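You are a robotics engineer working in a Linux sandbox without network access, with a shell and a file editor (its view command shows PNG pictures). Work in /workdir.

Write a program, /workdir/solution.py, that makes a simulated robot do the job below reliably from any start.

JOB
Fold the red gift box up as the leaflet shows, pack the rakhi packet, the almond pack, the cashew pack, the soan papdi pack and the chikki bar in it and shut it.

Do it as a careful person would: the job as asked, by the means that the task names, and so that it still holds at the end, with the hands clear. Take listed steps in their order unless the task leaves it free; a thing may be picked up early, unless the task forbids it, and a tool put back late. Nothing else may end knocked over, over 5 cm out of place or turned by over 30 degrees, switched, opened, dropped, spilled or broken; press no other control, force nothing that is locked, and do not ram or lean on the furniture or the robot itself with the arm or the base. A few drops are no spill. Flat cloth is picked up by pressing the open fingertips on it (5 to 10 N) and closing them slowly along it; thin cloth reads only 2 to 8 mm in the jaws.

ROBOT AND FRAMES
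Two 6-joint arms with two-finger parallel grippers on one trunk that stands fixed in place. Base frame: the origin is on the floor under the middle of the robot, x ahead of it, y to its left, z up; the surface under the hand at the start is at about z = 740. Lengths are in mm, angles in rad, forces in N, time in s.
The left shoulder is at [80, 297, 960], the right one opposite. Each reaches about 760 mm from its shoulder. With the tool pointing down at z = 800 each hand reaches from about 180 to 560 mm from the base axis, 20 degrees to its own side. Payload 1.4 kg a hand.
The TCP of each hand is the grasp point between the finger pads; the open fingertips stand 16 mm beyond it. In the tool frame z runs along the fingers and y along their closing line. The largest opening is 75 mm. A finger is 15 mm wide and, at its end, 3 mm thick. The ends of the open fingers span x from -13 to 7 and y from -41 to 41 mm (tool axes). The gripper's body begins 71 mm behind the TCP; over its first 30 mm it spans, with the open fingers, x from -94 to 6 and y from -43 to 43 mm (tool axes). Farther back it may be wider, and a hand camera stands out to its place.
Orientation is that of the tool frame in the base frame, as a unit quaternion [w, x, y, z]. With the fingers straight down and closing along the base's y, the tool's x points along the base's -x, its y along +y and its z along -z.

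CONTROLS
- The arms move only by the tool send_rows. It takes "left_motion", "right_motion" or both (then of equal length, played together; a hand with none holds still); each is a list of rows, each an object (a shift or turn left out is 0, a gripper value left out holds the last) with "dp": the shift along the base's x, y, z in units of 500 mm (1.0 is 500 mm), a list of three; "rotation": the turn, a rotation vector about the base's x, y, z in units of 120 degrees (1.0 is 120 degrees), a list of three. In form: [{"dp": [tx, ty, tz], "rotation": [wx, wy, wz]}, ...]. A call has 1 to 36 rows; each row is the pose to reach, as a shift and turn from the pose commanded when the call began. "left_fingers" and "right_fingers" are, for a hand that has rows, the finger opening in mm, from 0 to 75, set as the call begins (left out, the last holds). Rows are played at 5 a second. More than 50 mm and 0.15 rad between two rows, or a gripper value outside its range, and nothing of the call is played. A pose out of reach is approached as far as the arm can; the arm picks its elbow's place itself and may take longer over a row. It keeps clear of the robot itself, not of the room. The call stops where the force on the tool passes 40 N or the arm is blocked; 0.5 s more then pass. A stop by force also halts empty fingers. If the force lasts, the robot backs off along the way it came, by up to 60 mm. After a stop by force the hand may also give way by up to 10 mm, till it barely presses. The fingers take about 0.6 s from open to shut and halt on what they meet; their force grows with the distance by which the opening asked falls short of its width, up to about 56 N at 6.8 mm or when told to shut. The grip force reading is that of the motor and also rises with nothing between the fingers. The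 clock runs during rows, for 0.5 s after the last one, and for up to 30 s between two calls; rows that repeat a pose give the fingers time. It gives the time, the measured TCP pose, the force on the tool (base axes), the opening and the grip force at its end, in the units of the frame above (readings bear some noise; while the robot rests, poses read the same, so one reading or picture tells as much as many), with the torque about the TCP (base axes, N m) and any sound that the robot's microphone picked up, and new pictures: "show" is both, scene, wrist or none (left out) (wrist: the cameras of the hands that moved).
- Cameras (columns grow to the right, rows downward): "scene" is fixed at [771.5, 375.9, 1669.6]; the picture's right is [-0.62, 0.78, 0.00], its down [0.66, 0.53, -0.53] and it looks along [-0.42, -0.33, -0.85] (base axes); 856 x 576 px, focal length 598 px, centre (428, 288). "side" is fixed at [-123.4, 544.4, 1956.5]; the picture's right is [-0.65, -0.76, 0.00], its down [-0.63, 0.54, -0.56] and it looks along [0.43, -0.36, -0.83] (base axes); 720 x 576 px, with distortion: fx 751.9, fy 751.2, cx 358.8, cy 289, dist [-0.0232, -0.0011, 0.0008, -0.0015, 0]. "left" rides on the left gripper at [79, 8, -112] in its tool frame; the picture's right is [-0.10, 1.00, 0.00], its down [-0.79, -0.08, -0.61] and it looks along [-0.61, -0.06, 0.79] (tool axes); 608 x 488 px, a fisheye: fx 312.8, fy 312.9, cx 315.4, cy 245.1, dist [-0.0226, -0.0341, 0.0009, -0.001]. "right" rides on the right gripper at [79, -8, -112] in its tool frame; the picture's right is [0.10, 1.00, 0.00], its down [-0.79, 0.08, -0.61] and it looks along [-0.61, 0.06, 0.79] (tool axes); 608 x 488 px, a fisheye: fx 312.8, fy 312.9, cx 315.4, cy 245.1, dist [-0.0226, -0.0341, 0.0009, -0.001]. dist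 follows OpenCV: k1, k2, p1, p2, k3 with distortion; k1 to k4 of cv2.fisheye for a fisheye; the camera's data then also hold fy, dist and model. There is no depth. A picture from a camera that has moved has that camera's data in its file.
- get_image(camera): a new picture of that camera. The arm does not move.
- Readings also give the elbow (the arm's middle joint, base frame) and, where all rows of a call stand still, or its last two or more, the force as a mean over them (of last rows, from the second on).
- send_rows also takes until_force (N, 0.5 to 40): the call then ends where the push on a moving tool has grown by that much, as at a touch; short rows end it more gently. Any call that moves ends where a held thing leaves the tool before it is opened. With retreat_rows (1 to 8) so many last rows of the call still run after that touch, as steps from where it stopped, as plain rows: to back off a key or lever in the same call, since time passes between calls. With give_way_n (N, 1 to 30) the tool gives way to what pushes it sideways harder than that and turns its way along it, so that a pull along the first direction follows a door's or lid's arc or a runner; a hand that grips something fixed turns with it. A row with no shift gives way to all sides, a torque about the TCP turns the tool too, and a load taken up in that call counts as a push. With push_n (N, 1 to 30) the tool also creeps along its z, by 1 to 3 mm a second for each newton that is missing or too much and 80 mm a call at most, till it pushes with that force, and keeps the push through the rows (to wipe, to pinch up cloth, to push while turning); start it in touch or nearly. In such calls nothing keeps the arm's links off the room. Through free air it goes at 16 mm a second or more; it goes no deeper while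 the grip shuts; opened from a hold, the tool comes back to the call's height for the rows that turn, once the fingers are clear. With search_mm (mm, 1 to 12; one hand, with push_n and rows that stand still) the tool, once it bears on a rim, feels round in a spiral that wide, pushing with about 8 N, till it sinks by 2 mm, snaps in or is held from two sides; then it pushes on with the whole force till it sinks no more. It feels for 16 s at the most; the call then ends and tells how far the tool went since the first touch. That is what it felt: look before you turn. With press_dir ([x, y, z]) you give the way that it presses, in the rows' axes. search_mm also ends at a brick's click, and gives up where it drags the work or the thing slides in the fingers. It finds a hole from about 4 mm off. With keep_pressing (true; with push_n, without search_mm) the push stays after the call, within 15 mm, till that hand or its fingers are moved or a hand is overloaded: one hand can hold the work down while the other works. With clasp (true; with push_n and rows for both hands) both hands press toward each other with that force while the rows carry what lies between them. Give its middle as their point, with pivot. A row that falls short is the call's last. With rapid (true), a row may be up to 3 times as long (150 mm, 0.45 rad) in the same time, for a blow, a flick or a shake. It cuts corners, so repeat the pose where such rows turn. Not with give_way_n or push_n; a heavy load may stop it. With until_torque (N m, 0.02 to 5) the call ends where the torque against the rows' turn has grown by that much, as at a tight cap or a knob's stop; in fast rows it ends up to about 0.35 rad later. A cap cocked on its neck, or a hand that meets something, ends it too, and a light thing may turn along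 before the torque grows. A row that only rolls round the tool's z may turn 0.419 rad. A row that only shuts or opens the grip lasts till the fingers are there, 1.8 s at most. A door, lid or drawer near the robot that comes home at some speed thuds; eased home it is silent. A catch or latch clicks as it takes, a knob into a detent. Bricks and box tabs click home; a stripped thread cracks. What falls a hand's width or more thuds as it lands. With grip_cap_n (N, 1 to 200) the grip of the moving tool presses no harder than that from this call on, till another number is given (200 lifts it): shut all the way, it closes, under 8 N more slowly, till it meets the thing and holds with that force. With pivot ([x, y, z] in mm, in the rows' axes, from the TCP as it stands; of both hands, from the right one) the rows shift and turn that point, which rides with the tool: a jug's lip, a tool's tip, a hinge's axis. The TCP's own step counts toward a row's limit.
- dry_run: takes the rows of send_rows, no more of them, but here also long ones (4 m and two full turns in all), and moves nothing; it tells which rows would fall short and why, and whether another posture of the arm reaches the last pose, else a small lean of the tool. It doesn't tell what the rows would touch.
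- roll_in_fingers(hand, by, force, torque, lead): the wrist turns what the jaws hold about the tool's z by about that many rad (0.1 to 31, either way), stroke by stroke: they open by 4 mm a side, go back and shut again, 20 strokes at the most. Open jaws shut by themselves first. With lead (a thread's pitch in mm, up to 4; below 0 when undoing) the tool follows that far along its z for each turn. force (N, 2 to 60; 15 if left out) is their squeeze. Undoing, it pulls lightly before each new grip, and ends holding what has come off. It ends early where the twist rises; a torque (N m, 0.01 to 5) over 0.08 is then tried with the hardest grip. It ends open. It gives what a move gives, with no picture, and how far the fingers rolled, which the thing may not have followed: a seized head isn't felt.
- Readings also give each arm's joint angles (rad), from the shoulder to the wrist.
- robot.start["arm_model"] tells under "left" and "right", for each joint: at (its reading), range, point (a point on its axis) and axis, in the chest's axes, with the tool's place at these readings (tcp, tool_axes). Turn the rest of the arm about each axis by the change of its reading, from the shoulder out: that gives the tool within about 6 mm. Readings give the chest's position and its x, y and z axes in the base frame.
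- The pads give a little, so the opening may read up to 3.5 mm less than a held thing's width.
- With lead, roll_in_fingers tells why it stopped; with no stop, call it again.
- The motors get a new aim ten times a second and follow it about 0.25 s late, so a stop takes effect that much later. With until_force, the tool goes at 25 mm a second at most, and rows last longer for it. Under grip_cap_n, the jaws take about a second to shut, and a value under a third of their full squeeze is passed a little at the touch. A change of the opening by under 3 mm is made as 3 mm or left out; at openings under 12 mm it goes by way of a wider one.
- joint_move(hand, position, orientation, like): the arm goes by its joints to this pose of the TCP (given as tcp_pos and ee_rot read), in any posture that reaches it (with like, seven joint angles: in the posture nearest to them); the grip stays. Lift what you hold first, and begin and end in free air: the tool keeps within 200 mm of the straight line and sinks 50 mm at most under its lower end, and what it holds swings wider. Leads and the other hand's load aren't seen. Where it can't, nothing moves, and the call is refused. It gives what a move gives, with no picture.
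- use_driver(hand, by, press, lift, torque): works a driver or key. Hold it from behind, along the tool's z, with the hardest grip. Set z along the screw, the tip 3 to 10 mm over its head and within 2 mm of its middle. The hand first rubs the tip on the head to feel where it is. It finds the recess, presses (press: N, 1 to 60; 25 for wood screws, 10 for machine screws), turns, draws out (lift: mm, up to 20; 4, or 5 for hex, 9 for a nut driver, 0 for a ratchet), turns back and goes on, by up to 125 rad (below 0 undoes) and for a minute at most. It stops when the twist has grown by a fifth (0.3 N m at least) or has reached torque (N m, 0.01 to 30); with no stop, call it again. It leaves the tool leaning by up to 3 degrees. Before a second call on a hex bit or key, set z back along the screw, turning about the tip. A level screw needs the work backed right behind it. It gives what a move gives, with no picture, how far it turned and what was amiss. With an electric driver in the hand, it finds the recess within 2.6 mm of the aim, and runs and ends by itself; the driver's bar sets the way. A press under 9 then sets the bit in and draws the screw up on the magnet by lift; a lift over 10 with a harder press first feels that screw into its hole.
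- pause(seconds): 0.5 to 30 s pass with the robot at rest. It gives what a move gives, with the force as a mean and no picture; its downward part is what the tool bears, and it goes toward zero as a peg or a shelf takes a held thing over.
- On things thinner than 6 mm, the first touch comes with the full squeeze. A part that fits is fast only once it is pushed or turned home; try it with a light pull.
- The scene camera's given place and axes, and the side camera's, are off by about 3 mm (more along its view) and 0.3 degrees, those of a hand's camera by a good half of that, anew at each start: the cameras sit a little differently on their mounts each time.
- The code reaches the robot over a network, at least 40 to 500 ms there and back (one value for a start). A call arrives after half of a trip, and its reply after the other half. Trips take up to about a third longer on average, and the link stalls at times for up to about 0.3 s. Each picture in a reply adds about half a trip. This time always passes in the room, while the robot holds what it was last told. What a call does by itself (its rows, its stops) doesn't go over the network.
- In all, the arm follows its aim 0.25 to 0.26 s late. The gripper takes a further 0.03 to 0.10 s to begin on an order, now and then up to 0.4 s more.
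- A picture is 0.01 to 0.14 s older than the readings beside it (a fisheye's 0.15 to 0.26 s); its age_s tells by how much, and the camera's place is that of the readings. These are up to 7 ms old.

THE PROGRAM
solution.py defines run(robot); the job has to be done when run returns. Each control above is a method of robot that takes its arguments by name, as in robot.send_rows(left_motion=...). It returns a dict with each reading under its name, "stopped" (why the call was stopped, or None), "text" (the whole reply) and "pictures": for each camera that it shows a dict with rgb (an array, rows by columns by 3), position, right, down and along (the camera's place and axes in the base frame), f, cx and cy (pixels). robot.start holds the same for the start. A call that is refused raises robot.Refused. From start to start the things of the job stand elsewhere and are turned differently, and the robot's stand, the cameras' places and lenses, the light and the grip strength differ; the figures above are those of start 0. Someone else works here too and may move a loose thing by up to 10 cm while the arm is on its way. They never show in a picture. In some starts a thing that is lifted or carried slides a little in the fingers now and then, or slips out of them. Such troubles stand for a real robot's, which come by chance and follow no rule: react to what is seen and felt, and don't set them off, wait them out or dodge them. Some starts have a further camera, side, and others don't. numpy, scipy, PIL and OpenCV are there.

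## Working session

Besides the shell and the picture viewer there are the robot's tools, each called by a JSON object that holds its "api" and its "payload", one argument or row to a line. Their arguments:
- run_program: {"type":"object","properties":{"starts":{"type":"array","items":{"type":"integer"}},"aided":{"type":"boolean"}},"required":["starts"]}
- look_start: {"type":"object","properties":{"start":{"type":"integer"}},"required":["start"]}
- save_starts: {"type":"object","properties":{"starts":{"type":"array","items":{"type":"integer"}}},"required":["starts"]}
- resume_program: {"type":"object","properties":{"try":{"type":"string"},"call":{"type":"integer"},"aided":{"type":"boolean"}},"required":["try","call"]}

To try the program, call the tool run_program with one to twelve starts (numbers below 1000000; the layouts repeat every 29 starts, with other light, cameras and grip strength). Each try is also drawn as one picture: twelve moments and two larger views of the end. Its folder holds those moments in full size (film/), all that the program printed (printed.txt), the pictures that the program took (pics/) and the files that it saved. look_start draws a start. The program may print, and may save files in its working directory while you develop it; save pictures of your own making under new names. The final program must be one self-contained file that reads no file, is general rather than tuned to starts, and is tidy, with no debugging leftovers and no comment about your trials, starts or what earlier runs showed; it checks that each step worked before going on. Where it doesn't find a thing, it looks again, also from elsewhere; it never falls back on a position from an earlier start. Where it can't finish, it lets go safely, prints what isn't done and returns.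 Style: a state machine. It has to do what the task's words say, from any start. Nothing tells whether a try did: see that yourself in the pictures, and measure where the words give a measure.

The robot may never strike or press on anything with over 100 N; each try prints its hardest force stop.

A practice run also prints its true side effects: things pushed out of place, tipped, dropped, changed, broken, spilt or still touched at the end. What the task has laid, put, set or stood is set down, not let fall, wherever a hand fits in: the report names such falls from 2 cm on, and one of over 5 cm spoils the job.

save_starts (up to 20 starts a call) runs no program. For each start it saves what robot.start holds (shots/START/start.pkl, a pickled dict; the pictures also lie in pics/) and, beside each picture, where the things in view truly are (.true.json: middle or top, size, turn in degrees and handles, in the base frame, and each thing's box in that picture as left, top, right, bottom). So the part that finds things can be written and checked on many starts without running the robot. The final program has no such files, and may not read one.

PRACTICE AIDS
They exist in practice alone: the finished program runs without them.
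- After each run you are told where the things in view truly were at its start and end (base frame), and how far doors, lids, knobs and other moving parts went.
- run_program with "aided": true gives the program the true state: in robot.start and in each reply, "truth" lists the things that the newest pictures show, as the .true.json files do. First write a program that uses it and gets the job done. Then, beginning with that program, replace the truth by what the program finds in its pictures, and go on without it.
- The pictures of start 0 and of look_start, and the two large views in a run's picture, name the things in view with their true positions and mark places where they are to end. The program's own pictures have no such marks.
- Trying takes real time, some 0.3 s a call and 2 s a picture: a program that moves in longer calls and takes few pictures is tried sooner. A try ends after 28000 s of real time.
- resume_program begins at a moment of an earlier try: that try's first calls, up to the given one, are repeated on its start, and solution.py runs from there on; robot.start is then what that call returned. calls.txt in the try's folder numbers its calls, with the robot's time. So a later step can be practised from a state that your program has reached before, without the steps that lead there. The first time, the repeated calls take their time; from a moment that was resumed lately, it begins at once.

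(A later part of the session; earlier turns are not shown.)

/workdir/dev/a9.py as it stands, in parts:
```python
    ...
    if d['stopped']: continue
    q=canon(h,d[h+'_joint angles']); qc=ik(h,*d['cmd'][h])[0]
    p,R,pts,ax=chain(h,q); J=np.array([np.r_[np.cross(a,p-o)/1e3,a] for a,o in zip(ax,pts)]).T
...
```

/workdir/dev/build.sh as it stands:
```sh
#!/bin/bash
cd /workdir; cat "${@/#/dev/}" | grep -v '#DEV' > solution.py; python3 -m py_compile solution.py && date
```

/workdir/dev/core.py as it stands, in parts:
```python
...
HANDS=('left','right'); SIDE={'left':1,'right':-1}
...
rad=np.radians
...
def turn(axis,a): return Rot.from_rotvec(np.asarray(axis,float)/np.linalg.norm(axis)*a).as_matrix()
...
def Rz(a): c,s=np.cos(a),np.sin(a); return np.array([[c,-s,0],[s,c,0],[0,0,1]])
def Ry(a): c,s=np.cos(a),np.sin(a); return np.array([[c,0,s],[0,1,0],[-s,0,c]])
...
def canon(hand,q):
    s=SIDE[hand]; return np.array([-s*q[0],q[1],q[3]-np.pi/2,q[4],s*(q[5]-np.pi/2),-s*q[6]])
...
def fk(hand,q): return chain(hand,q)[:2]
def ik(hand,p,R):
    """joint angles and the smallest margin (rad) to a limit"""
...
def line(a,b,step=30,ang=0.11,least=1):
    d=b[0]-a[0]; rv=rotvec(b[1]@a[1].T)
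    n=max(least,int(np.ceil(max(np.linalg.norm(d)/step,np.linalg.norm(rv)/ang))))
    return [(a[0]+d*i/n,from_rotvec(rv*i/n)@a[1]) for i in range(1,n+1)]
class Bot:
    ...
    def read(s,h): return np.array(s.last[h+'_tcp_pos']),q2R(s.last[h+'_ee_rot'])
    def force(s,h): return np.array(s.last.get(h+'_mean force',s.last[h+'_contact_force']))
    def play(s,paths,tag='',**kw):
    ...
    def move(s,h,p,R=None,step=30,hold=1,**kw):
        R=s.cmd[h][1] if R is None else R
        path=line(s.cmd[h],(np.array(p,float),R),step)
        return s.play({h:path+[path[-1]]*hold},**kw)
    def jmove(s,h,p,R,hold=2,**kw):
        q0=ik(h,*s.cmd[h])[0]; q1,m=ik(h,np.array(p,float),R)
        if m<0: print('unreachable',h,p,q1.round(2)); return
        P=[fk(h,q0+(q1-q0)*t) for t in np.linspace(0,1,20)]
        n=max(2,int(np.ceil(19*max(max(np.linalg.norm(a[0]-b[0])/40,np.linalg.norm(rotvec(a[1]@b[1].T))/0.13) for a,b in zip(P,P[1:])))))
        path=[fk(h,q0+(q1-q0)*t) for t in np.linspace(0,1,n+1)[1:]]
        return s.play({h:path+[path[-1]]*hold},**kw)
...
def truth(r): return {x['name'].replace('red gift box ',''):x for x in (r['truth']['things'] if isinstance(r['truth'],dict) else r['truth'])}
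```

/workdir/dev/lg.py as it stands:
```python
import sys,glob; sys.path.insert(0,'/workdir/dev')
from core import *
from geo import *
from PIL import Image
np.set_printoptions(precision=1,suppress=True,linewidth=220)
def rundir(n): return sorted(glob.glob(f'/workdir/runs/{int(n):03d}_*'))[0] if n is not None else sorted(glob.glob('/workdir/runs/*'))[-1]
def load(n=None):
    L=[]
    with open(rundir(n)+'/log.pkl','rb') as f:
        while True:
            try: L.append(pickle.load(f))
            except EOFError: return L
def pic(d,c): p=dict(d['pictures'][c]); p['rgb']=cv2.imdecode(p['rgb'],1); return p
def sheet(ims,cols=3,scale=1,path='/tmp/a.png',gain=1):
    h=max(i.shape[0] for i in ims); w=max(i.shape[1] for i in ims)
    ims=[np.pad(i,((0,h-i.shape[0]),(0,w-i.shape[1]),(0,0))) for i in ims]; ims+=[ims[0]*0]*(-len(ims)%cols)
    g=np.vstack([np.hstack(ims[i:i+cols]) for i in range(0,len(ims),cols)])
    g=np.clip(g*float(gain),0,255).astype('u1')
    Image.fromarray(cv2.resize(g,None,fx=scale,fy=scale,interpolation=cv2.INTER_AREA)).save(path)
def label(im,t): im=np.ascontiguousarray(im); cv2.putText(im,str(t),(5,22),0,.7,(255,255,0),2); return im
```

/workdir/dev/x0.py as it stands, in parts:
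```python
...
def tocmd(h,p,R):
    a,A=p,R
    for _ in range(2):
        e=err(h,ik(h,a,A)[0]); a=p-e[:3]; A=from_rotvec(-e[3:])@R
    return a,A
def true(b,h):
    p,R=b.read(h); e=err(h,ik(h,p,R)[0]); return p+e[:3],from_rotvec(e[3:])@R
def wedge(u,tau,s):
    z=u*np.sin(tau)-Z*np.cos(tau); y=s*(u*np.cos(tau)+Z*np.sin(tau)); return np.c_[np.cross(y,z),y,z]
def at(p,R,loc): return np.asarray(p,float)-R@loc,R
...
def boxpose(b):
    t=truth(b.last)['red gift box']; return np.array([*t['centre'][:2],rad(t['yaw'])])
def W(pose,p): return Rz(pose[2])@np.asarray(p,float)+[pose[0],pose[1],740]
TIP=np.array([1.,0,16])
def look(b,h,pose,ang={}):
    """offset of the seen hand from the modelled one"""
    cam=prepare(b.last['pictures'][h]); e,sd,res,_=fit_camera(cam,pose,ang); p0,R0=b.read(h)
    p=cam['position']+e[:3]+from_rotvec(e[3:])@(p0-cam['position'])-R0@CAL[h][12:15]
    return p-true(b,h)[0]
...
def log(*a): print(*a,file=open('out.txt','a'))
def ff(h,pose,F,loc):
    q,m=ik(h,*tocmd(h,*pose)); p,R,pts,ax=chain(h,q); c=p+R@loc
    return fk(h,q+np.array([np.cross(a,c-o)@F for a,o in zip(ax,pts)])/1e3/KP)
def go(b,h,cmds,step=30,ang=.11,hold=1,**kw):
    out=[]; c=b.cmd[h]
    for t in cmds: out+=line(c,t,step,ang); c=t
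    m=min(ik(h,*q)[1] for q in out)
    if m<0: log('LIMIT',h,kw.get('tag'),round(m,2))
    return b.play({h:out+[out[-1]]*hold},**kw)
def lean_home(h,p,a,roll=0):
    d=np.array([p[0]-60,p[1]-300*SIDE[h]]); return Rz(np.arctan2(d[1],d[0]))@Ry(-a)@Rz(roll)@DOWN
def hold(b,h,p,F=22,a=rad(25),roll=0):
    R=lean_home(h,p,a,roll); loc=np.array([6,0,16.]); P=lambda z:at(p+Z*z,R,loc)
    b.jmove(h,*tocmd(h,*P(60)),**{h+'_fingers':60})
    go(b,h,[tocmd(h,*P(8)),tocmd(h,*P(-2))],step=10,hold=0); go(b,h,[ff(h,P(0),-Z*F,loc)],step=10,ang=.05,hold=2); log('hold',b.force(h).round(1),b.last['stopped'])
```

```bash
cd /workdir; cat > dev/e7.py <<'E'
def run(robot):
    b=Bot(robot); pose=boxpose(b); B=Rz(pose[2]); h='left'; part='left side'
    hinge=np.array([-101.5,-50,0]); d=np.array([-1.,0,0]); L=53.2; u=-B@d; tau=rad(10); D=B@d
    opts=[(s,be) for s in(1,-1) for be in(rad(20),rad(-20))]
    mk=lambda s,be,t=tau:wedge(u,t,s)@Ry(be)
    s,be=max(opts,key=lambda o:ik(h,*at(W(pose,hinge+d*L),mk(*o),np.array([1,-37.5*o[0],16])))[1]); R=mk(s,be)
    loc=np.array([6 if (R@X)[2]<0 else -5,-37.5*s,16]); log(s,be,loc)
    off=np.zeros(3); P=lambda x,z,R=R:at(W(boxpose(b),hinge+d*x+Z*z)-off,R,loc)
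    A=lambda:truth(b.last)[part]['now']
    def br(tag):
        p,Rr=true(b,h); t=truth(b.last); tip=B.T@(p+Rr@loc+off-W(boxpose(b),hinge))
        log(b.n,tag,'tip',round(tip@d,1),round(tip[2],1),'F',round(b.force(h)@D,1),b.force(h)[2],'A',A(),t['red gift box']['centre'],t['red gift box']['tilt'],b.last['stopped'] or '')
    b.jmove(h,*tocmd(h,*P(L+4,70)),left_fingers=75)
    hold(b,'right',W(pose,(-10,60,2.8)),28)
    go(b,h,[tocmd(h,*P(L+6,12))],step=15,hold=2,show='both'); off=look(b,h,pose); log(off); br('above')
    go(b,h,[ff(h,P(L+6,0),-Z*3,loc)],step=5,hold=2); br('touch')
    go(b,h,[ff(h,P(L,0),-Z*2-D*6,loc)],step=8,hold=3); br('push')
    def lift(top,e,Fa0,Ft=2):
        for i in range(30):
            a=A()
            if a>top: return
            t=rad(a+4); ax=D*np.cos(t)+Z*np.sin(t); n=-D*np.sin(t)+Z*np.cos(t); Fa=Fa0*max(0,min(1,2-a/35))
            c=ff(h,P(L*np.cos(t),L*np.sin(t)-e) if a<75 else P(43*np.cos(t),43*np.sin(t)),-ax*Fa+n*Ft,loc)
            go(b,h,[c],step=4,hold=0); br(f'Ft {Ft:.1f}')
            if A()<a-5: return
            Ft+=np.clip((5-(A()-a))*.2,-.5,1)
    lift(36,0,7)
    go(b,h,[tocmd(h,*P(L+15,30))],step=8,show='wrist'); br('off')
    for top in(88,115,140,160):
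        a0=A()
        if a0<7: break
        e=min(10,L*np.sin(rad(a0))-2); z=L*np.sin(rad(a0))-e; x=L*np.cos(rad(a0))
        go(b,h,[tocmd(h,*P(x+15,z)),ff(h,P(x,z),-D*4,loc)],step=8,hold=2); br('hook')
        lift(top,e,4); t=rad(A())
        go(b,h,[tocmd(h,*P(43*np.cos(t),43*np.sin(t)))]+[tocmd(h,*P(60*np.cos(t)+20*np.sin(t),60*np.sin(t)-20*np.cos(t))) for t in np.linspace(t,.6,5)],step=10,show='both'); br('off')
        b.last=robot.pause(seconds=10); br('wait')
E
cd dev; ./build.sh core.py geo.py carton.py x0.py e7.py
```

```text
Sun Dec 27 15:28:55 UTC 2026
```

{"api": "run_program", "payload": {
  "starts": [12],
  "aided": true
}}

```text
start 12: the program ran to its end; ended at 34 s after 17 calls; force stops 0; side effects: gift is still touched; gift back is still touched; picture: runs/015_start12/film.png
truly, at the start (base frame, mm): red gift box middle [408.0, 62.0, 742.0], turned -170.0 degrees; rakhi packet middle [321.0, 450.0, 748.0], turned -17.0 degrees; red gift box inside top [408.0, 61.0, 743.0], turned -170.0 degrees; almond pack middle [437.0, 437.0, 750.0], turned -163.0 degrees; cashew pack middle [535.0, 453.0, 750.0], turned -93.0 degrees; soan papdi pack middle [339.0, 312.0, 750.0], turned -61.0 degrees; chikki bar middle [442.0, -360.0, 748.0], turned -114.0 degrees; red gift box inner wall middle [377.0, 232.0, 742.0], turned to 0.0 degrees (shut 90.0, open 0.0); red gift box right lid wing middle [333.0, -180.0, 742.0], turned to 0.0 degrees (shut 90.0, open 0.0); red gift box lid flap middle [466.0, -257.0, 742.0], turned to -0.0 degrees (shut 90.0, open 0.0); red gift box wall top middle [382.0, 203.0, 742.0], turned to -0.0 degrees (shut 90.0, open 0.0); red gift box front wall middle [387.0, 174.0, 742.0], turned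 to -0.0 degrees (shut 90.0, open 0.0); red gift box right front ear middle [262.0, 150.0, 742.0], turned to -0.0 degrees (shut 90.0, open 0.0); red gift box lid middle [448.0, -155.0, 741.0], turned to 0.1 degrees (shut 90.0, open 0.0); red gift box left front ear middle [513.0, 196.0, 742.0], turned to -0.0 degrees (shut 90.0, open 0.0); red gift box right back ear middle [302.0, -72.0, 742.0], turned to -0.0 degrees (shut 90.0, open 0.0)
truly, at the end (base frame, mm): red gift box middle [404.0, 62.0, 741.0], turned -169.0 degrees; rakhi packet middle [321.0, 450.0, 748.0], turned -17.0 degrees; red gift box inside top [405.0, 60.0, 743.0], turned -169.0 degrees; almond pack middle [437.0, 437.0, 750.0], turned -163.0 degrees; cashew pack middle [535.0, 453.0, 750.0], turned -93.0 degrees; soan papdi pack middle [339.0, 312.0, 750.0], turned -61.0 degrees; chikki bar middle [442.0, -360.0, 748.0], turned -114.0 degrees; red gift box back wall middle [427.0, -49.0, 741.0], turned to 0.1 degrees (shut 90.0, open 0.0); red gift box left side middle [530.0, 87.0, 742.0], turned to 0.5 degrees (shut 90.0, open 0.0); red gift box left front ear middle [508.0, 197.0, 742.0], turned to 0.0 degrees (shut 90.0, open 0.0); red gift box left back ear middle [552.0, -24.0, 742.0], turned to 0.1 degrees (shut 90.0, open 0.0); red gift box right back ear middle [301.0, -74.0, 742.0], turned to 0.1 degrees (shut 90.0, open 0.0); red gift box right side middle [279.0, 36.0, 742.0], turned to 0.1 degrees (shut 90.0, open 0.0); red gift box lid middle [448.0, -155.0, 741.0], turned to -0.1 degrees (shut 90.0, open 0.0); red gift box front wall middle [382.0, 173.0, 742.0], turned to -0.0 degrees (shut 90.0, open 0.0); red gift box wall top middle [376.0, 202.0, 742.0], turned to 0.0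 degrees (shut 90.0, open 0.0)
truly, parts that move: red gift box inner wall turns from 90 (shut) to 0 (open) degrees: 0 at the start, 0 to 0 on the way, 0 at the end; red gift box right lid wing turns from 90 (shut) to 0 (open) degrees: 0 at the start, 0 to 0 on the way, 0 at the end; red gift box lid flap turns from 90 (shut) to 0 (open) degrees: -0 at the start, -0 to -0 on the way, -0 at the end; red gift box wall top turns from 90 (shut) to 0 (open) degrees: -0 at the start, -0 to -0 on the way, 0 at the end; red gift box front wall turns from 90 (shut) to 0 (open) degrees: -0 at the start, -0 to -0 on the way, -0 at the end; red gift box right front ear turns from 90 (shut) to 0 (open) degrees: -0 at the start, -0 to -0 on the way, -0 at the end; red gift box lid turns from 90 (shut) to 0 (open) degrees: 0.1 at the start, -0.1 to 0.1 on the way, -0.1 at the end; red gift box left front ear turns from 90 (shut) to 0 (open) degrees: -0 at the start, -0 to -0 on the way, 0 at the end
```

```bash
cd /workdir; cat runs/015*/out.txt | tr -s ' '
```

```text
-1 -0.3490658503988659 [ 6. 37.5 16. ]
hold [ 0.9 0.2 26.2] None
[-0.85545171 0.14943173 0.31024106]
5 above tip 61.5 20.6 F 0.8 0.99 A 0.0 [408.0, 62.0, 741.0] 0 
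6 touch tip 54.5 -1.4 F -0.8 3.51 A 0.1 [408.0, 62.0, 741.0] 0 
7 push tip 48.5 -1.4 F 8.8 2.93 A 0.0 [408.0, 62.0, 741.0] 0 
8 Ft 2.0 tip 48.2 1.7 F 8.4 -0.8 A 2.3 [408.0, 62.0, 741.0] 0 
9 Ft 2.5 tip 49.0 2.2 F 4.1 -1.6 A 3.0 [407.0, 62.0, 741.0] 0 
10 Ft 3.4 tip 48.8 2.9 F 5.8 -2.1 A 3.8 [407.0, 62.0, 741.0] 0 
11 Ft 4.2 tip 49.7 5.2 F 10.3 -2.4 A 5.5 [407.0, 62.0, 741.0] 0 
12 Ft 4.9 tip 49.1 8.7 F 10.1 -2.2 A 9.4 [407.0, 62.0, 741.0] 0 
13 Ft 5.1 tip 48.4 10.1 F 12.4 -3.6 A 10.9 [407.0, 62.0, 741.0] 0 
14 Ft 5.8 tip 48.4 11.4 F 10.5 -3.0 A 12.5 [406.0, 62.0, 741.0] 0 
15 Ft 6.5 tip 47.4 14.2 F 10.4 -3.0 A 15.1 [405.0, 62.0, 741.0] 0 
16 Ft 7.0 tip 12.2 17.6 F 2.1 0.2 A 0.5 [404.0, 62.0, 741.0] 0 
17 off tip 66.3 34.5 F -3.0 0.2 A 0.5 [404.0, 62.0, 741.0] 0 
```

```bash
cd /workdir; cat > dev/x1.py <<'E'
def pinch2(b,h,hinge,d,L,part,cap=10,press=24,leans=(5,10,15,20,25,30,35,40),a=4,gap=3,s=None,rate=1.):
    pose=boxpose(b); B=Rz(pose[2]); d=np.array([*d,0.]); hinge=np.array([*hinge,0.]); D=B@d; u=-D
    A=lambda:truth(b.last).get(part,{}).get('now',0); a0=rad(A())
    w0=L*np.cos(a0)+a+2*gap; tau=np.arcsin(2.8/w0); log('PINCH',part,cap,press,a)
    s=s or max((1,-1),key=lambda s:min(ik(h,*at(W(pose,hinge),wedge(u,t,s),np.array([1,w0/2*s,16])))[1] for t in (tau,-.45)))
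    R=wedge(u,tau,s); loc=np.array([1,w0/2*s,16]); off=np.zeros(3); P=lambda x,z,R=R:at(W(pose,hinge+d*x+Z*z)-off,R,loc)
    x0=-a-gap
    b.jmove(h,*tocmd(h,*P(x0,70)),grip_cap_n=200,**{h+'_fingers':w0})
    go(b,h,[tocmd(h,*P(x0,12))],step=15,hold=2,show='wrist'); off=look(b,h,pose)
    p,Rr=true(b,h); e=P(x0,14)[0]-p; e[2]=0; off=off-e*.7
    def br(tag):
        w=b.last[h+'_gripper_width']; p,Rr=true(b,h); f=lambda k:(lambda v:(round(v@D,1),round(v[2],1)))(p+Rr@[1,k*w/2*s,16]-W(boxpose(b),hinge))
        log(b.n,tag,'o',*f(-1),'in',*f(1),'w',w,'g',b.last[h+'_finger_force'],'F',round(b.force(h)@D),round(b.force(h)[2]),'A',A(),truth(b.last)['red gift box']['centre'][:2],b.last['stopped'] or '')
    go(b,h,[ff(h,P(x0,2.8),-Z*4,TIP)],step=4,hold=1); br('touch')
    go(b,h,[ff(h,P(x0,2.8),-Z*press,loc*[1,.5,1])],step=8,ang=.04,hold=1); br('press')
    b.play({h:[b.cmd[h]]*4},grip_cap_n=cap,**{h+'_fingers':0}); br('close')
    prev=0; w=b.last[h+'_gripper_width']; loc=np.array([1,w/2*s,16]); ax=np.cross(D,Z); x0+=(w0-w)/2
    for l in leans:
        if b.last[h+'_gripper_width']<L-8: break
        go(b,h,[ff(h,at(W(pose,hinge+d*x0+Z*2.8)-off,turn(ax,t)@R,loc),-Z*press,loc) for t in rad(np.arange(prev+rate,l+.1,rate))],hold=0); prev=l; br(f'lean {l}')
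    b.play({h:[b.cmd[h]]*1},grip_cap_n=200,**{h+'_fingers':b.last[h+'_gripper_width']})
    p,Rr=b.read(h); b.move(h,p+Z*3,Rr,step=15,hold=0); b.move(h,p+Z*70,step=15,**{h+'_fingers':75}); br('up')
E
python3 - <<'E'
s=open('/workdir/dev/e7.py').read()
s=s.replace("    b.jmove(h,*tocmd(h,*P(L+4,70)),left_fingers=75)\n","    pinch2(b,h,(-101.5,-50),(-1,0),L,part,leans=(5,10,15,20,25,30,35,40))\n    if A()<10: pinch2(b,h,(-101.5,-50),(-1,0),L,part)\n    b.jmove(h,*tocmd(h,*P(L+14,70)),left_fingers=75); pose=boxpose(b)\n")
i=s.index("    go(b,h,[tocmd(h,*P(L+6,12))]"); j=s.index("    def lift")
s=s[:i]+"    go(b,h,[tocmd(h,*P(L+14,12))],step=15,hold=2,show='both')\n"+s[j:]
s=s.replace("    lift(36,0,7)\n    go(b,h,[tocmd(h,*P(L+15,30))],step=8,show='wrist'); br('off')\n","").replace("rad(a+4)","rad(a+8)").replace("(5-(A()-a))*.2","(8-(A()-a))*.15").replace("for top in(88,115,140,160)","for top in(60,88,115,140,160)")
open('/workdir/dev/e7.py','w').write(s)
E
cd dev; ./build.sh core.py geo.py carton.py x0.py x1.py e7.py
```

```text
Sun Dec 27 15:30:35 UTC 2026
```

{"api": "run_program", "payload": {
  "starts": [12],
  "aided": true
}}

```text
start 12: the program ran to its end; ended at 62 s after 20 calls; force stops 0; side effects: gift is still touched; gift back is still touched; picture: runs/016_start12/film.png
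truly, at the start (base frame, mm): red gift box middle [408.0, 62.0, 742.0], turned -170.0 degrees; rakhi packet middle [321.0, 450.0, 748.0], turned -17.0 degrees; red gift box inside top [408.0, 61.0, 743.0], turned -170.0 degrees; almond pack middle [437.0, 437.0, 750.0], turned -163.0 degrees; cashew pack middle [535.0, 453.0, 750.0], turned -93.0 degrees; soan papdi pack middle [339.0, 312.0, 750.0], turned -61.0 degrees; chikki bar middle [442.0, -360.0, 748.0], turned -114.0 degrees; red gift box inner wall middle [377.0, 232.0, 742.0], turned to 0.0 degrees (shut 90.0, open 0.0); red gift box right lid wing middle [333.0, -180.0, 742.0], turned to 0.0 degrees (shut 90.0, open 0.0); red gift box lid flap middle [466.0, -257.0, 742.0], turned to -0.0 degrees (shut 90.0, open 0.0); red gift box wall top middle [382.0, 203.0, 742.0], turned to -0.0 degrees (shut 90.0, open 0.0); red gift box front wall middle [387.0, 174.0, 742.0], turned to -0.0 degrees (shut 90.0, open 0.0); red gift box right front ear middle [262.0, 150.0, 742.0], turned to -0.0 degrees (shut 90.0, open 0.0); red gift box lid middle [448.0, -155.0, 741.0], turned to 0.1 degrees (shut 90.0, open 0.0); red gift box left front ear middle [513.0, 196.0, 742.0], turned to -0.0 degrees (shut 90.0, open 0.0); red gift box right back ear middle [302.0, -72.0, 742.0], turned to -0.0 degrees (shut 90.0, open 0.0)
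truly, at the end (base frame, mm): red gift box middle [418.0, 68.0, 741.0], turned -171.0 degrees; rakhi packet middle [321.0, 450.0, 748.0], turned -17.0 degrees; red gift box inside top [419.0, 66.0, 743.0], turned -171.0 degrees; almond pack middle [437.0, 437.0, 750.0], turned -163.0 degrees; cashew pack middle [535.0, 453.0, 750.0], turned -93.0 degrees; soan papdi pack middle [339.0, 312.0, 750.0], turned -61.0 degrees; chikki bar middle [442.0, -360.0, 748.0], turned -114.0 degrees; red gift box back wall middle [436.0, -44.0, 741.0], turned to 0.1 degrees (shut 90.0, open 0.0); red gift box left side middle [545.0, 88.0, 741.0], turned to 0.1 degrees (shut 90.0, open 0.0); red gift box left front ear middle [527.0, 199.0, 742.0], turned to 1.1 degrees (shut 90.0, open 0.0); red gift box left back ear middle [562.0, -24.0, 742.0], turned to 0.1 degrees (shut 90.0, open 0.0); red gift box right back ear middle [310.0, -64.0, 742.0], turned to 0.1 degrees (shut 90.0, open 0.0); red gift box right side middle [292.0, 48.0, 741.0], turned to 0.1 degrees (shut 90.0, open 0.0); red gift box front wall middle [401.0, 179.0, 742.0], turned to 0.0 degrees (shut 90.0, open 0.0); red gift box lid middle [453.0, -151.0, 741.0], turned to -0.1 degrees (shut 90.0, open 0.0); red gift box wall top middle [396.0, 209.0, 742.0], turned to 0.0 degrees (shut 90.0, open 0.0)
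truly, parts that move: red gift box inner wall turns from 90 (shut) to 0 (open) degrees: 0 at the start, 0 to 0 on the way, 0 at the end; red gift box right lid wing turns from 90 (shut) to 0 (open) degrees: 0 at the start, 0 to 0 on the way, 0 at the end; red gift box lid flap turns from 90 (shut) to 0 (open) degrees: -0 at the start, -0 to -0 on the way, -0 at the end; red gift box wall top turns from 90 (shut) to 0 (open) degrees: -0 at the start, -0 to -0 on the way, 0 at the end; red gift box front wall turns from 90 (shut) to 0 (open) degrees: -0 at the start, -0 to 0.1 on the way, 0 at the end; red gift box right front ear turns from 90 (shut) to 0 (open) degrees: -0 at the start, -0 to 0.1 on the way, 0 at the end; red gift box lid turns from 90 (shut) to 0 (open) degrees: 0.1 at the start, -0.1 to 0.1 on the way, -0.1 at the end; red gift box left front ear turns from 90 (shut) to 0 (open) degrees: -0 at the start, -0 to 1.3 on the way, 1.1 at the end
unreachable left [541.21813258 135.78854092 836.36087245] [-0.28  1.22 -1.1   1.4  -0.38  1.06]
```

```bash
cd /workdir; cat runs/016*/out.txt | tr -s ' '
```

```text
-1 -0.3490658503988659 [ 6. 37.5 16. ]
PINCH left side 10 24 4
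3 touch o 51.7 -0.0 in -11.2 3.2 w 63.0 g 0.2 F 2 7 A -0.1 [408.0, 62.0] 
4 press o 48.5 -7.0 in -14.1 -4.0 w 62.7 g 0.2 F -2 24 A -0.3 [408.0, 62.0] 
5 close o 46.8 -6.8 in 3.0 -5.8 w 43.9 g 7.0 F 0 24 A -0.1 [408.0, 62.0] 
8 up o 54.7 52.8 in -19.8 55.9 w 74.6 g 0.1 F -2 -2 A -0.1 [412.0, 64.0] 
PINCH left side 10 24 4
11 touch o 51.7 0.4 in -12.0 3.7 w 63.7 g 0.0 F -2 4 A -0.1 [412.0, 64.0] 
12 press o 48.5 -6.8 in -14.8 -3.1 w 63.4 g 0.1 F -3 24 A -0.2 [412.0, 64.0] 
13 close o 43.8 -6.7 in 10.5 -6.0 w 33.3 g 7.9 F 0 23 A -0.1 [412.0, 64.0] 
16 up o 53.5 51.5 in -21.3 54.8 w 74.9 g 0.1 F 1 -1 A -0.1 [419.0, 68.0] 
hold [ 1.2 0.5 26.4] None
```

```bash
cd /workdir; cat > dev/e8.py <<'E'
def run(robot):
    b=Bot(robot); rng=np.random.default_rng(1)
    for xy in((330,250),(500,130),(420,50)):
        base={h:(np.array([xy[0],xy[1]*SIDE[h]+(0 if xy[1]>100 else 90*SIDE[h]),820.]),lean_home(h,[xy[0],xy[1]*SIDE[h]],rad(12))) for h in HANDS}
        for h in HANDS: b.jmove(h,*base[h],tag='j')
        q={h:ik(h,*base[h])[0] for h in HANDS}
        for i in range(30):
            P={}
            for h in HANDS:
                sc=[.06,.03,.015,.008][i%4]; q0=ik(h,*b.cmd[h])[0]
                q1=q0+.3*(q[h]-q0)+rng.normal(0,sc,6)*[.6,.6,.6,1,1,1]; n=3
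                P[h]=[fk(h,q0+(q1-q0)*t/n) for t in range(1,n+1)]+[fk(h,q1)]*(i//10)
            b.play(P,tag='r')
            if i%10==5: b.play({h:[b.cmd[h]]*5 for h in HANDS},tag='still')
E
cd dev; ./build.sh core.py geo.py carton.py x0.py e8.py
```

```text
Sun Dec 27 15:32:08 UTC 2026
```

{"api": "run_program", "payload": {
  "starts": [12,5],
  "aided": true
}}

```text
start 12: the program ran to its end; ended at 165 s after 105 calls; force stops 0; side effects: none; picture: runs/017_start12/film.png
truly, at the start (base frame, mm): red gift box middle [408.0, 62.0, 742.0], turned -170.0 degrees; rakhi packet middle [321.0, 450.0, 748.0], turned -17.0 degrees; red gift box inside top [408.0, 61.0, 743.0], turned -170.0 degrees; almond pack middle [437.0, 437.0, 750.0], turned -163.0 degrees; cashew pack middle [535.0, 453.0, 750.0], turned -93.0 degrees; soan papdi pack middle [339.0, 312.0, 750.0], turned -61.0 degrees; chikki bar middle [442.0, -360.0, 748.0], turned -114.0 degrees; red gift box inner wall middle [377.0, 232.0, 742.0], turned to 0.0 degrees (shut 90.0, open 0.0); red gift box right lid wing middle [333.0, -180.0, 742.0], turned to 0.0 degrees (shut 90.0, open 0.0); red gift box lid flap middle [466.0, -257.0, 742.0], turned to -0.0 degrees (shut 90.0, open 0.0); red gift box wall top middle [382.0, 203.0, 742.0], turned to -0.0 degrees (shut 90.0, open 0.0); red gift box front wall middle [387.0, 174.0, 742.0], turned to -0.0 degrees (shut 90.0, open 0.0); red gift box right front ear middle [262.0, 150.0, 742.0], turned to -0.0 degrees (shut 90.0, open 0.0); red gift box lid middle [448.0, -155.0, 741.0], turned to 0.1 degrees (shut 90.0, open 0.0); red gift box left front ear middle [513.0, 196.0, 742.0], turned to -0.0 degrees (shut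 90.0, open 0.0); red gift box right back ear middle [302.0, -72.0, 742.0], turned to -0.0 degrees (shut 90.0, open 0.0)
truly, at the end (base frame, mm): red gift box middle [408.0, 62.0, 742.0], turned -170.0 degrees; rakhi packet middle [321.0, 450.0, 748.0], turned -17.0 degrees; red gift box inside top [408.0, 61.0, 743.0], turned -170.0 degrees; almond pack middle [437.0, 437.0, 750.0], turned -163.0 degrees; cashew pack middle [535.0, 453.0, 750.0], turned -93.0 degrees; soan papdi pack middle [339.0, 312.0, 750.0], turned -61.0 degrees; chikki bar middle [442.0, -360.0, 748.0], turned -114.0 degrees; red gift box front wall middle [387.0, 174.0, 742.0], turned to -0.0 degrees (shut 90.0, open 0.0); red gift box lid middle [448.0, -155.0, 741.0], turned to 0.1 degrees (shut 90.0, open 0.0); red gift box wall top middle [382.0, 203.0, 742.0], turned to -0.0 degrees (shut 90.0, open 0.0); red gift box right lid wing middle [333.0, -180.0, 742.0], turned to 0.0 degrees (shut 90.0, open 0.0); red gift box inner wall middle [377.0, 232.0, 742.0], turned to 0.0 degrees (shut 90.0, open 0.0); red gift box lid flap middle [466.0, -257.0, 742.0], turned to -0.0 degrees (shut 90.0, open 0.0); red gift box back wall middle [428.0, -49.0, 742.0], turned to -0.1 degrees (shut 90.0, open 0.0); red gift box left front ear middle [513.0, 196.0, 742.0], turned to -0.0 degrees (shut 90.0, open 0.0); red gift box right front ear middle [262.0, 150.0, 742.0], turned to -0.0 degrees (shut 90.0, open 0.0)
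truly, parts that move: red gift box inner wall turns from 90 (shut) to 0 (open) degrees: 0 at the start, 0 to 0 on the way, 0 at the end; red gift box right lid wing turns from 90 (shut) to 0 (open) degrees: 0 at the start, 0 to 0 on the way, 0 at the end; red gift box lid flap turns from 90 (shut) to 0 (open) degrees: -0 at the start, -0 to -0 on the way, -0 at the end; red gift box wall top turns from 90 (shut) to 0 (open) degrees: -0 at the start, -0 to -0 on the way, -0 at the end; red gift box front wall turns from 90 (shut) to 0 (open) degrees: -0 at the start, -0 to -0 on the way, -0 at the end; red gift box right front ear turns from 90 (shut) to 0 (open) degrees: -0 at the start, -0 to -0 on the way, -0 at the end; red gift box lid turns from 90 (shut) to 0 (open) degrees: 0.1 at the start, 0.1 to 0.1 on the way, 0.1 at the end; red gift box left front ear turns from 90 (shut) to 0 (open) degrees: -0 at the start, -0 to -0 on the way, -0 at the end

start 5: the program ran to its end; ended at 161 s after 105 calls; force stops 0; side effects: none; picture: runs/017_start5/film.png
truly, at the start (base frame, mm): red gift box middle [414.0, 66.0, 741.0], turned -165.0 degrees; rakhi packet middle [273.0, 323.0, 748.0], turned 95.0 degrees; red gift box inside top [414.0, 65.0, 743.0], turned -165.0 degrees; almond pack middle [575.0, 325.0, 750.0], turned -105.0 degrees; cashew pack middle [341.0, 450.0, 750.0], turned -84.0 degrees; soan papdi pack middle [472.0, 391.0, 750.0], turned -17.0 degrees; chikki bar middle [453.0, -343.0, 748.0], turned 175.0 degrees; red gift box inner wall middle [368.0, 233.0, 741.0], turned to -0.0 degrees (shut 90.0, open 0.0); red gift box wall top middle [376.0, 205.0, 741.0], turned to -0.0 degrees (shut 90.0, open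 0.0); red gift box front wall middle [384.0, 176.0, 741.0], turned to -0.0 degrees (shut 90.0, open 0.0); red gift box right lid wing middle [359.0, -181.0, 741.0], turned to 0.0 degrees (shut 90.0, open 0.0); red gift box left front ear middle [508.0, 209.0, 741.0], turned to -0.0 degrees (shut 90.0, open 0.0); red gift box right front ear middle [261.0, 141.0, 741.0], turned to -0.0 degrees (shut 90.0, open 0.0); red gift box lid flap middle [499.0, -247.0, 741.0], turned to 0.0 degrees (shut 90.0, open 0.0); red gift box lid middle [472.0, -147.0, 741.0], turned to 0.0 degrees (shut 90.0, open 0.0); red gift box right back ear middle [320.0, -76.0, 741.0], turned to 0.0 degrees (shut 90.0, open 0.0)
truly, at the end (base frame, mm): red gift box middle [414.0, 66.0, 741.0], turned -165.0 degrees; rakhi packet middle [273.0, 323.0, 748.0], turned 95.0 degrees; red gift box inside top [414.0, 65.0, 743.0], turned -165.0 degrees; almond pack middle [575.0, 325.0, 750.0], turned -105.0 degrees; cashew pack middle [341.0, 450.0, 750.0], turned -84.0 degrees; soan papdi pack middle [472.0, 391.0, 750.0], turned -17.0 degrees; chikki bar middle [453.0, -343.0, 748.0], turned 175.0 degrees; red gift box front wall middle [384.0, 176.0, 741.0], turned to -0.0 degrees (shut 90.0, open 0.0); red gift box right lid wing middle [359.0, -181.0, 741.0], turned to 0.0 degrees (shut 90.0, open 0.0); red gift box wall top middle [376.0, 205.0, 741.0], turned to -0.0 degrees (shut 90.0, open 0.0); red gift box lid middle [472.0, -147.0, 741.0], turned to 0.0 degrees (shut 90.0, open 0.0); red gift box inner wall middle [368.0, 233.0, 741.0], turned to -0.0 degrees (shut 90.0, open 0.0); red gift box right back ear middle [320.0, -76.0, 741.0], turned to 0.0 degrees (shut 90.0, open 0.0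); red gift box back wall middle [443.0, -43.0, 741.0], turned to -0.0 degrees (shut 90.0, open 0.0); red gift box lid flap middle [499.0, -247.0, 741.0], turned to 0.0 degrees (shut 90.0, open 0.0); red gift box right front ear middle [261.0, 141.0, 741.0], turned to -0.0 degrees (shut 90.0, open 0.0)
truly, parts that move: red gift box inner wall turns from 90 (shut) to 0 (open) degrees: -0 at the start, -0 to -0 on the way, -0 at the end; red gift box wall top turns from 90 (shut) to 0 (open) degrees: -0 at the start, -0 to -0 on the way, -0 at the end; red gift box front wall turns from 90 (shut) to 0 (open) degrees: -0 at the start, -0 to -0 on the way, -0 at the end; red gift box right lid wing turns from 90 (shut) to 0 (open) degrees: 0 at the start, 0 to 0 on the way, 0 at the end; red gift box left front ear turns from 90 (shut) to 0 (open) degrees: -0 at the start, -0 to -0 on the way, -0 at the end; red gift box right front ear turns from 90 (shut) to 0 (open) degrees: -0 at the start, -0 to -0 on the way, -0 at the end; red gift box lid flap turns from 90 (shut) to 0 (open) degrees: 0 at the start, 0 to 0 on the way, 0 at the end; red gift box lid turns from 90 (shut) to 0 (open) degrees: 0 at the start, 0 to 0 on the way, 0 at the end
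```

```bash
cd /workdir/dev; cat > a10.py <<'E'
from lg import *
np.set_printoptions(precision=1)
ims=[]
for run in (17,18):
  L=load(run)
  for h in HANDS:
    Q=np.array([canon(h,d[h+'_joint angles']) for d in L]); C=np.array([ik(h,*d['cmd'][h])[0] for d in L])
    st=[i for i,d in enumerate(L) if d['tag']=='still']; print(run,h,'drift',np.abs(Q[st]-Q[np.array(st)-1]).max(0)*1e3)
    for j in range(6):
        im=np.full((200,250,3),255,'u1'); cv2.line(im,(125,0),(125,200),(200,200,200)); cv2.line(im,(0,100),(250,100),(200,200,200))
        for k in(-.01,.01): cv2.line(im,(0,int(100-k*3500)),(250,int(100-k*3500)),(230,230,230))
        for i in range(1,len(L)):
            if L[i]['tag']!='r': continue
            cv2.circle(im,(int(125+np.clip((Q[i,j]-Q[i-1,j])*2000,-120,120)),int(100-(C[i,j]-Q[i,j])*3500)),2,[(200,0,0),(0,150,0),(0,0,220)][min(2,i//36)],-1)
        cv2.putText(im,f'{run}{h[0]}{j}',(3,14),0,.45,(0,0,0)); ims.append(im)
sheet(ims,6)
E
python3 a10.py
```

```text
17 left drift [2. 2. 0. 1. 2. 2.]
17 right drift [2. 2. 2. 1. 0. 2.]Traceback (most recent call last):
  File "/workdir/dev/a10.py", line 5, in <module>
    L=load(run)
  File "/workdir/dev/lg.py", line 9, in load
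    with open(rundir(n)+'/log.pkl','rb') as f:
              ~~~~~~^^^
  File "/workdir/dev/lg.py", line 6, in rundir
    def rundir(n): return sorted(glob.glob(f'/workdir/runs/{int(n):03d}_*'))[0] if n is not None else sorted(glob.glob('/workdir/runs/*'))[-1]
                          ~~~~~~~~~~~~~~~~~~~~~~~~~~~~~~~~~~~~~~~~~~~~~~~~~~^^^
IndexError: list index out of range
```

View /tmp/a.png

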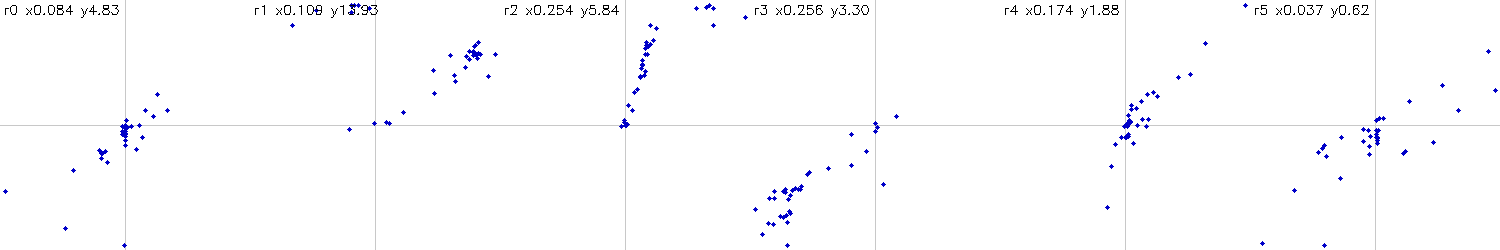

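```bash
cd /workdir/dev; python3 - <<'E'
s=open('lg.py').read()
s=s.replace("def rundir(n): return","def rundir(n):\n    if '_' in str(n): a,b=n.split('_'); return f'/workdir/runs/{int(a):03d}_start{b}'\n    return")
open('lg.py','w').write(s)
E
sed -i "s/(17,18)/('17_12','17_5')/" a10.py; python3 a10.py
```

```text
17_12 left drift [2. 2. 0. 1. 2. 2.]
17_12 right drift [2. 2. 2. 1. 0. 2.]
17_5 left drift [0. 0. 0. 0. 0. 1.]
17_5 right drift [0. 0. 0. 0. 1. 2.]
```

View /tmp/a.png

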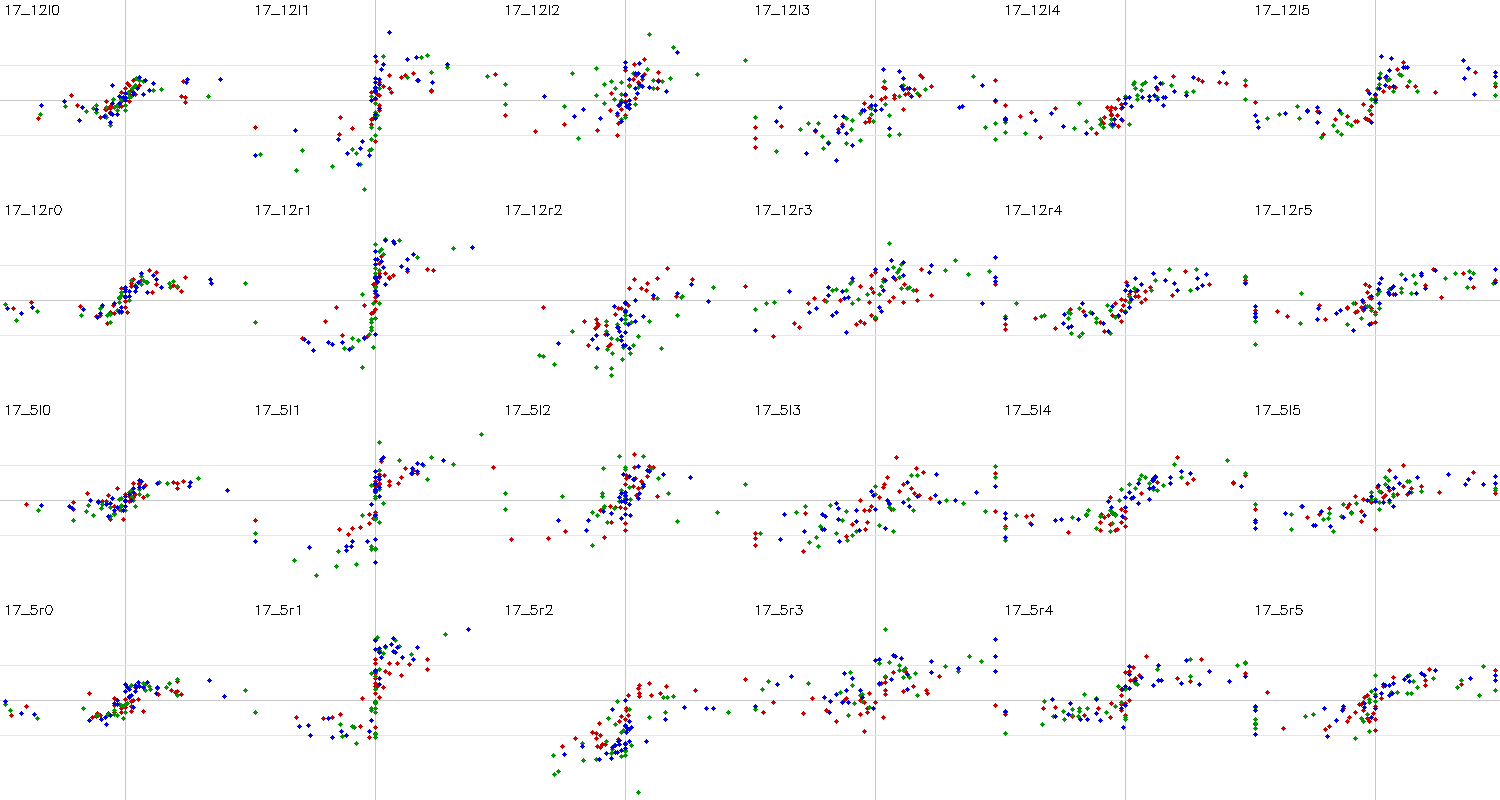

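```bash
cd /workdir; python3 - <<'E'
s=open('/workdir/dev/x1.py').read()
s=s.replace("""    p,Rr=true(b,h); e=P(x0,14)[0]-p; e[2]=0; off=off-e*.7
""","    off0=off.copy()\n")
s=s.replace("(p+Rr@[1,k*w/2*s,16]-W(","(p+off0+Rr@[1,k*w/2*s,16]-W(")
s=s.replace("""    go(b,h,[ff(h,P(x0,2.8),-Z*4,TIP)],step=4,hold=1); br('touch')
""","""    for i in range(4):
        go(b,h,[ff(h,P(x0,2.8),-Z*4,TIP)],step=4,hold=1); br('touch')
        p,Rr=true(b,h); e=(p+off0+Rr@loc-W(pose,hinge))@D-x0
        if abs(e)<1: break
        off=off+D*e; go(b,h,[tocmd(h,*P(x0,20))],step=15,hold=0)
""")
s=s.replace("b.jmove(h,*tocmd(h,*P(x0,70))","b.jmove(h,*tocmd(h,*P(x0,50))")
open('/workdir/dev/x1.py','w').write(s)
s=open('/workdir/dev/e7.py').read()
s=s.replace("P(L+14,70)","P(L+14,40)")
open('/workdir/dev/e7.py','w').write(s)
E
cd dev; ./build.sh core.py geo.py carton.py x0.py x1.py e7.py
```

```text
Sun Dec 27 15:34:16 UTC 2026
```

{"api": "run_program", "payload": {
  "starts": [12],
  "aided": true
}}

```text
start 12: the program ran to its end; ended at 271 s after 120 calls; force stops 0; side effects: gift is still touched; gift back is still touched; picture: runs/018_start12/film.png
truly, at the start (base frame, mm): red gift box middle [408.0, 62.0, 742.0], turned -170.0 degrees; rakhi packet middle [321.0, 450.0, 748.0], turned -17.0 degrees; red gift box inside top [408.0, 61.0, 743.0], turned -170.0 degrees; almond pack middle [437.0, 437.0, 750.0], turned -163.0 degrees; cashew pack middle [535.0, 453.0, 750.0], turned -93.0 degrees; soan papdi pack middle [339.0, 312.0, 750.0], turned -61.0 degrees; chikki bar middle [442.0, -360.0, 748.0], turned -114.0 degrees; red gift box inner wall middle [377.0, 232.0, 742.0], turned to 0.0 degrees (shut 90.0, open 0.0); red gift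 box right lid wing middle [333.0, -180.0, 742.0], turned to 0.0 degrees (shut 90.0, open 0.0); red gift box lid flap middle [466.0, -257.0, 742.0], turned to -0.0 degrees (shut 90.0, open 0.0); red gift box wall top middle [382.0, 203.0, 742.0], turned to -0.0 degrees (shut 90.0, open 0.0); red gift box front wall middle [387.0, 174.0, 742.0], turned to -0.0 degrees (shut 90.0, open 0.0); red gift box right front ear middle [262.0, 150.0, 742.0], turned to -0.0 degrees (shut 90.0, open 0.0); red gift box lid middle [448.0, -155.0, 741.0], turned to 0.1 degrees (shut 90.0, open 0.0); red gift box left front ear middle [513.0, 196.0, 742.0], turned to -0.0 degrees (shut 90.0, open 0.0); red gift box right back ear middle [302.0, -72.0, 742.0], turned to -0.0 degrees (shut 90.0, open 0.0)
truly, at the end (base frame, mm): red gift box middle [403.0, 60.0, 741.0], turned -168.0 degrees; rakhi packet middle [321.0, 450.0, 748.0], turned -17.0 degrees; red gift box inside top [403.0, 58.0, 743.0], turned -168.0 degrees; almond pack middle [437.0, 437.0, 750.0], turned -163.0 degrees; cashew pack middle [535.0, 453.0, 750.0], turned -93.0 degrees; soan papdi pack middle [339.0, 312.0, 750.0], turned -61.0 degrees; chikki bar middle [442.0, -360.0, 748.0], turned -114.0 degrees; red gift box back wall middle [425.0, -51.0, 741.0], turned to 0.1 degrees (shut 90.0, open 0.0); red gift box left front ear middle [497.0, 187.0, 769.0], turned to -39.7 degrees (shut 90.0, open 0.0); red gift box left side middle [500.0, 80.0, 768.0], turned to 93.8 degrees (shut 90.0, open 0.0); red gift box left back ear middle [540.0, -20.0, 769.0], turned to -39.6 degrees (shut 90.0, open 0.0); red gift box right back ear middle [300.0, -76.0, 742.0], turned to 0.2 degrees (shut 90.0, open 0.0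); red gift box right side middle [277.0, 34.0, 742.0], turned to 0.1 degrees (shut 90.0, open 0.0); red gift box front wall middle [380.0, 171.0, 742.0], turned to -0.0 degrees (shut 90.0, open 0.0); red gift box lid middle [447.0, -157.0, 741.0], turned to -0.1 degrees (shut 90.0, open 0.0); red gift box wall top middle [374.0, 200.0, 742.0], turned to -0.0 degrees (shut 90.0, open 0.0)
truly, parts that move: red gift box inner wall turns from 90 (shut) to 0 (open) degrees: 0 at the start, 0 to 0 on the way, -0 at the end; red gift box right lid wing turns from 90 (shut) to 0 (open) degrees: 0 at the start, 0 to 0 on the way, 0 at the end; red gift box lid flap turns from 90 (shut) to 0 (open) degrees: -0 at the start, -0 to -0 on the way, -0 at the end; red gift box wall top turns from 90 (shut) to 0 (open) degrees: -0 at the start, -0 to -0 on the way, -0 at the end; red gift box front wall turns from 90 (shut) to 0 (open) degrees: -0 at the start, -0 to -0 on the way, -0 at the end; red gift box right front ear turns from 90 (shut) to 0 (open) degrees: -0 at the start, -0 to -0 on the way, 0 at the end; red gift box lid turns from 90 (shut) to 0 (open) degrees: 0.1 at the start, -0.1 to 0.1 on the way, -0.1 at the end; red gift box left front ear turns from 90 (shut) to 0 (open) degrees: -0 at the start, -76.3 to 0.1 on the way, -39.7 at the end
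```

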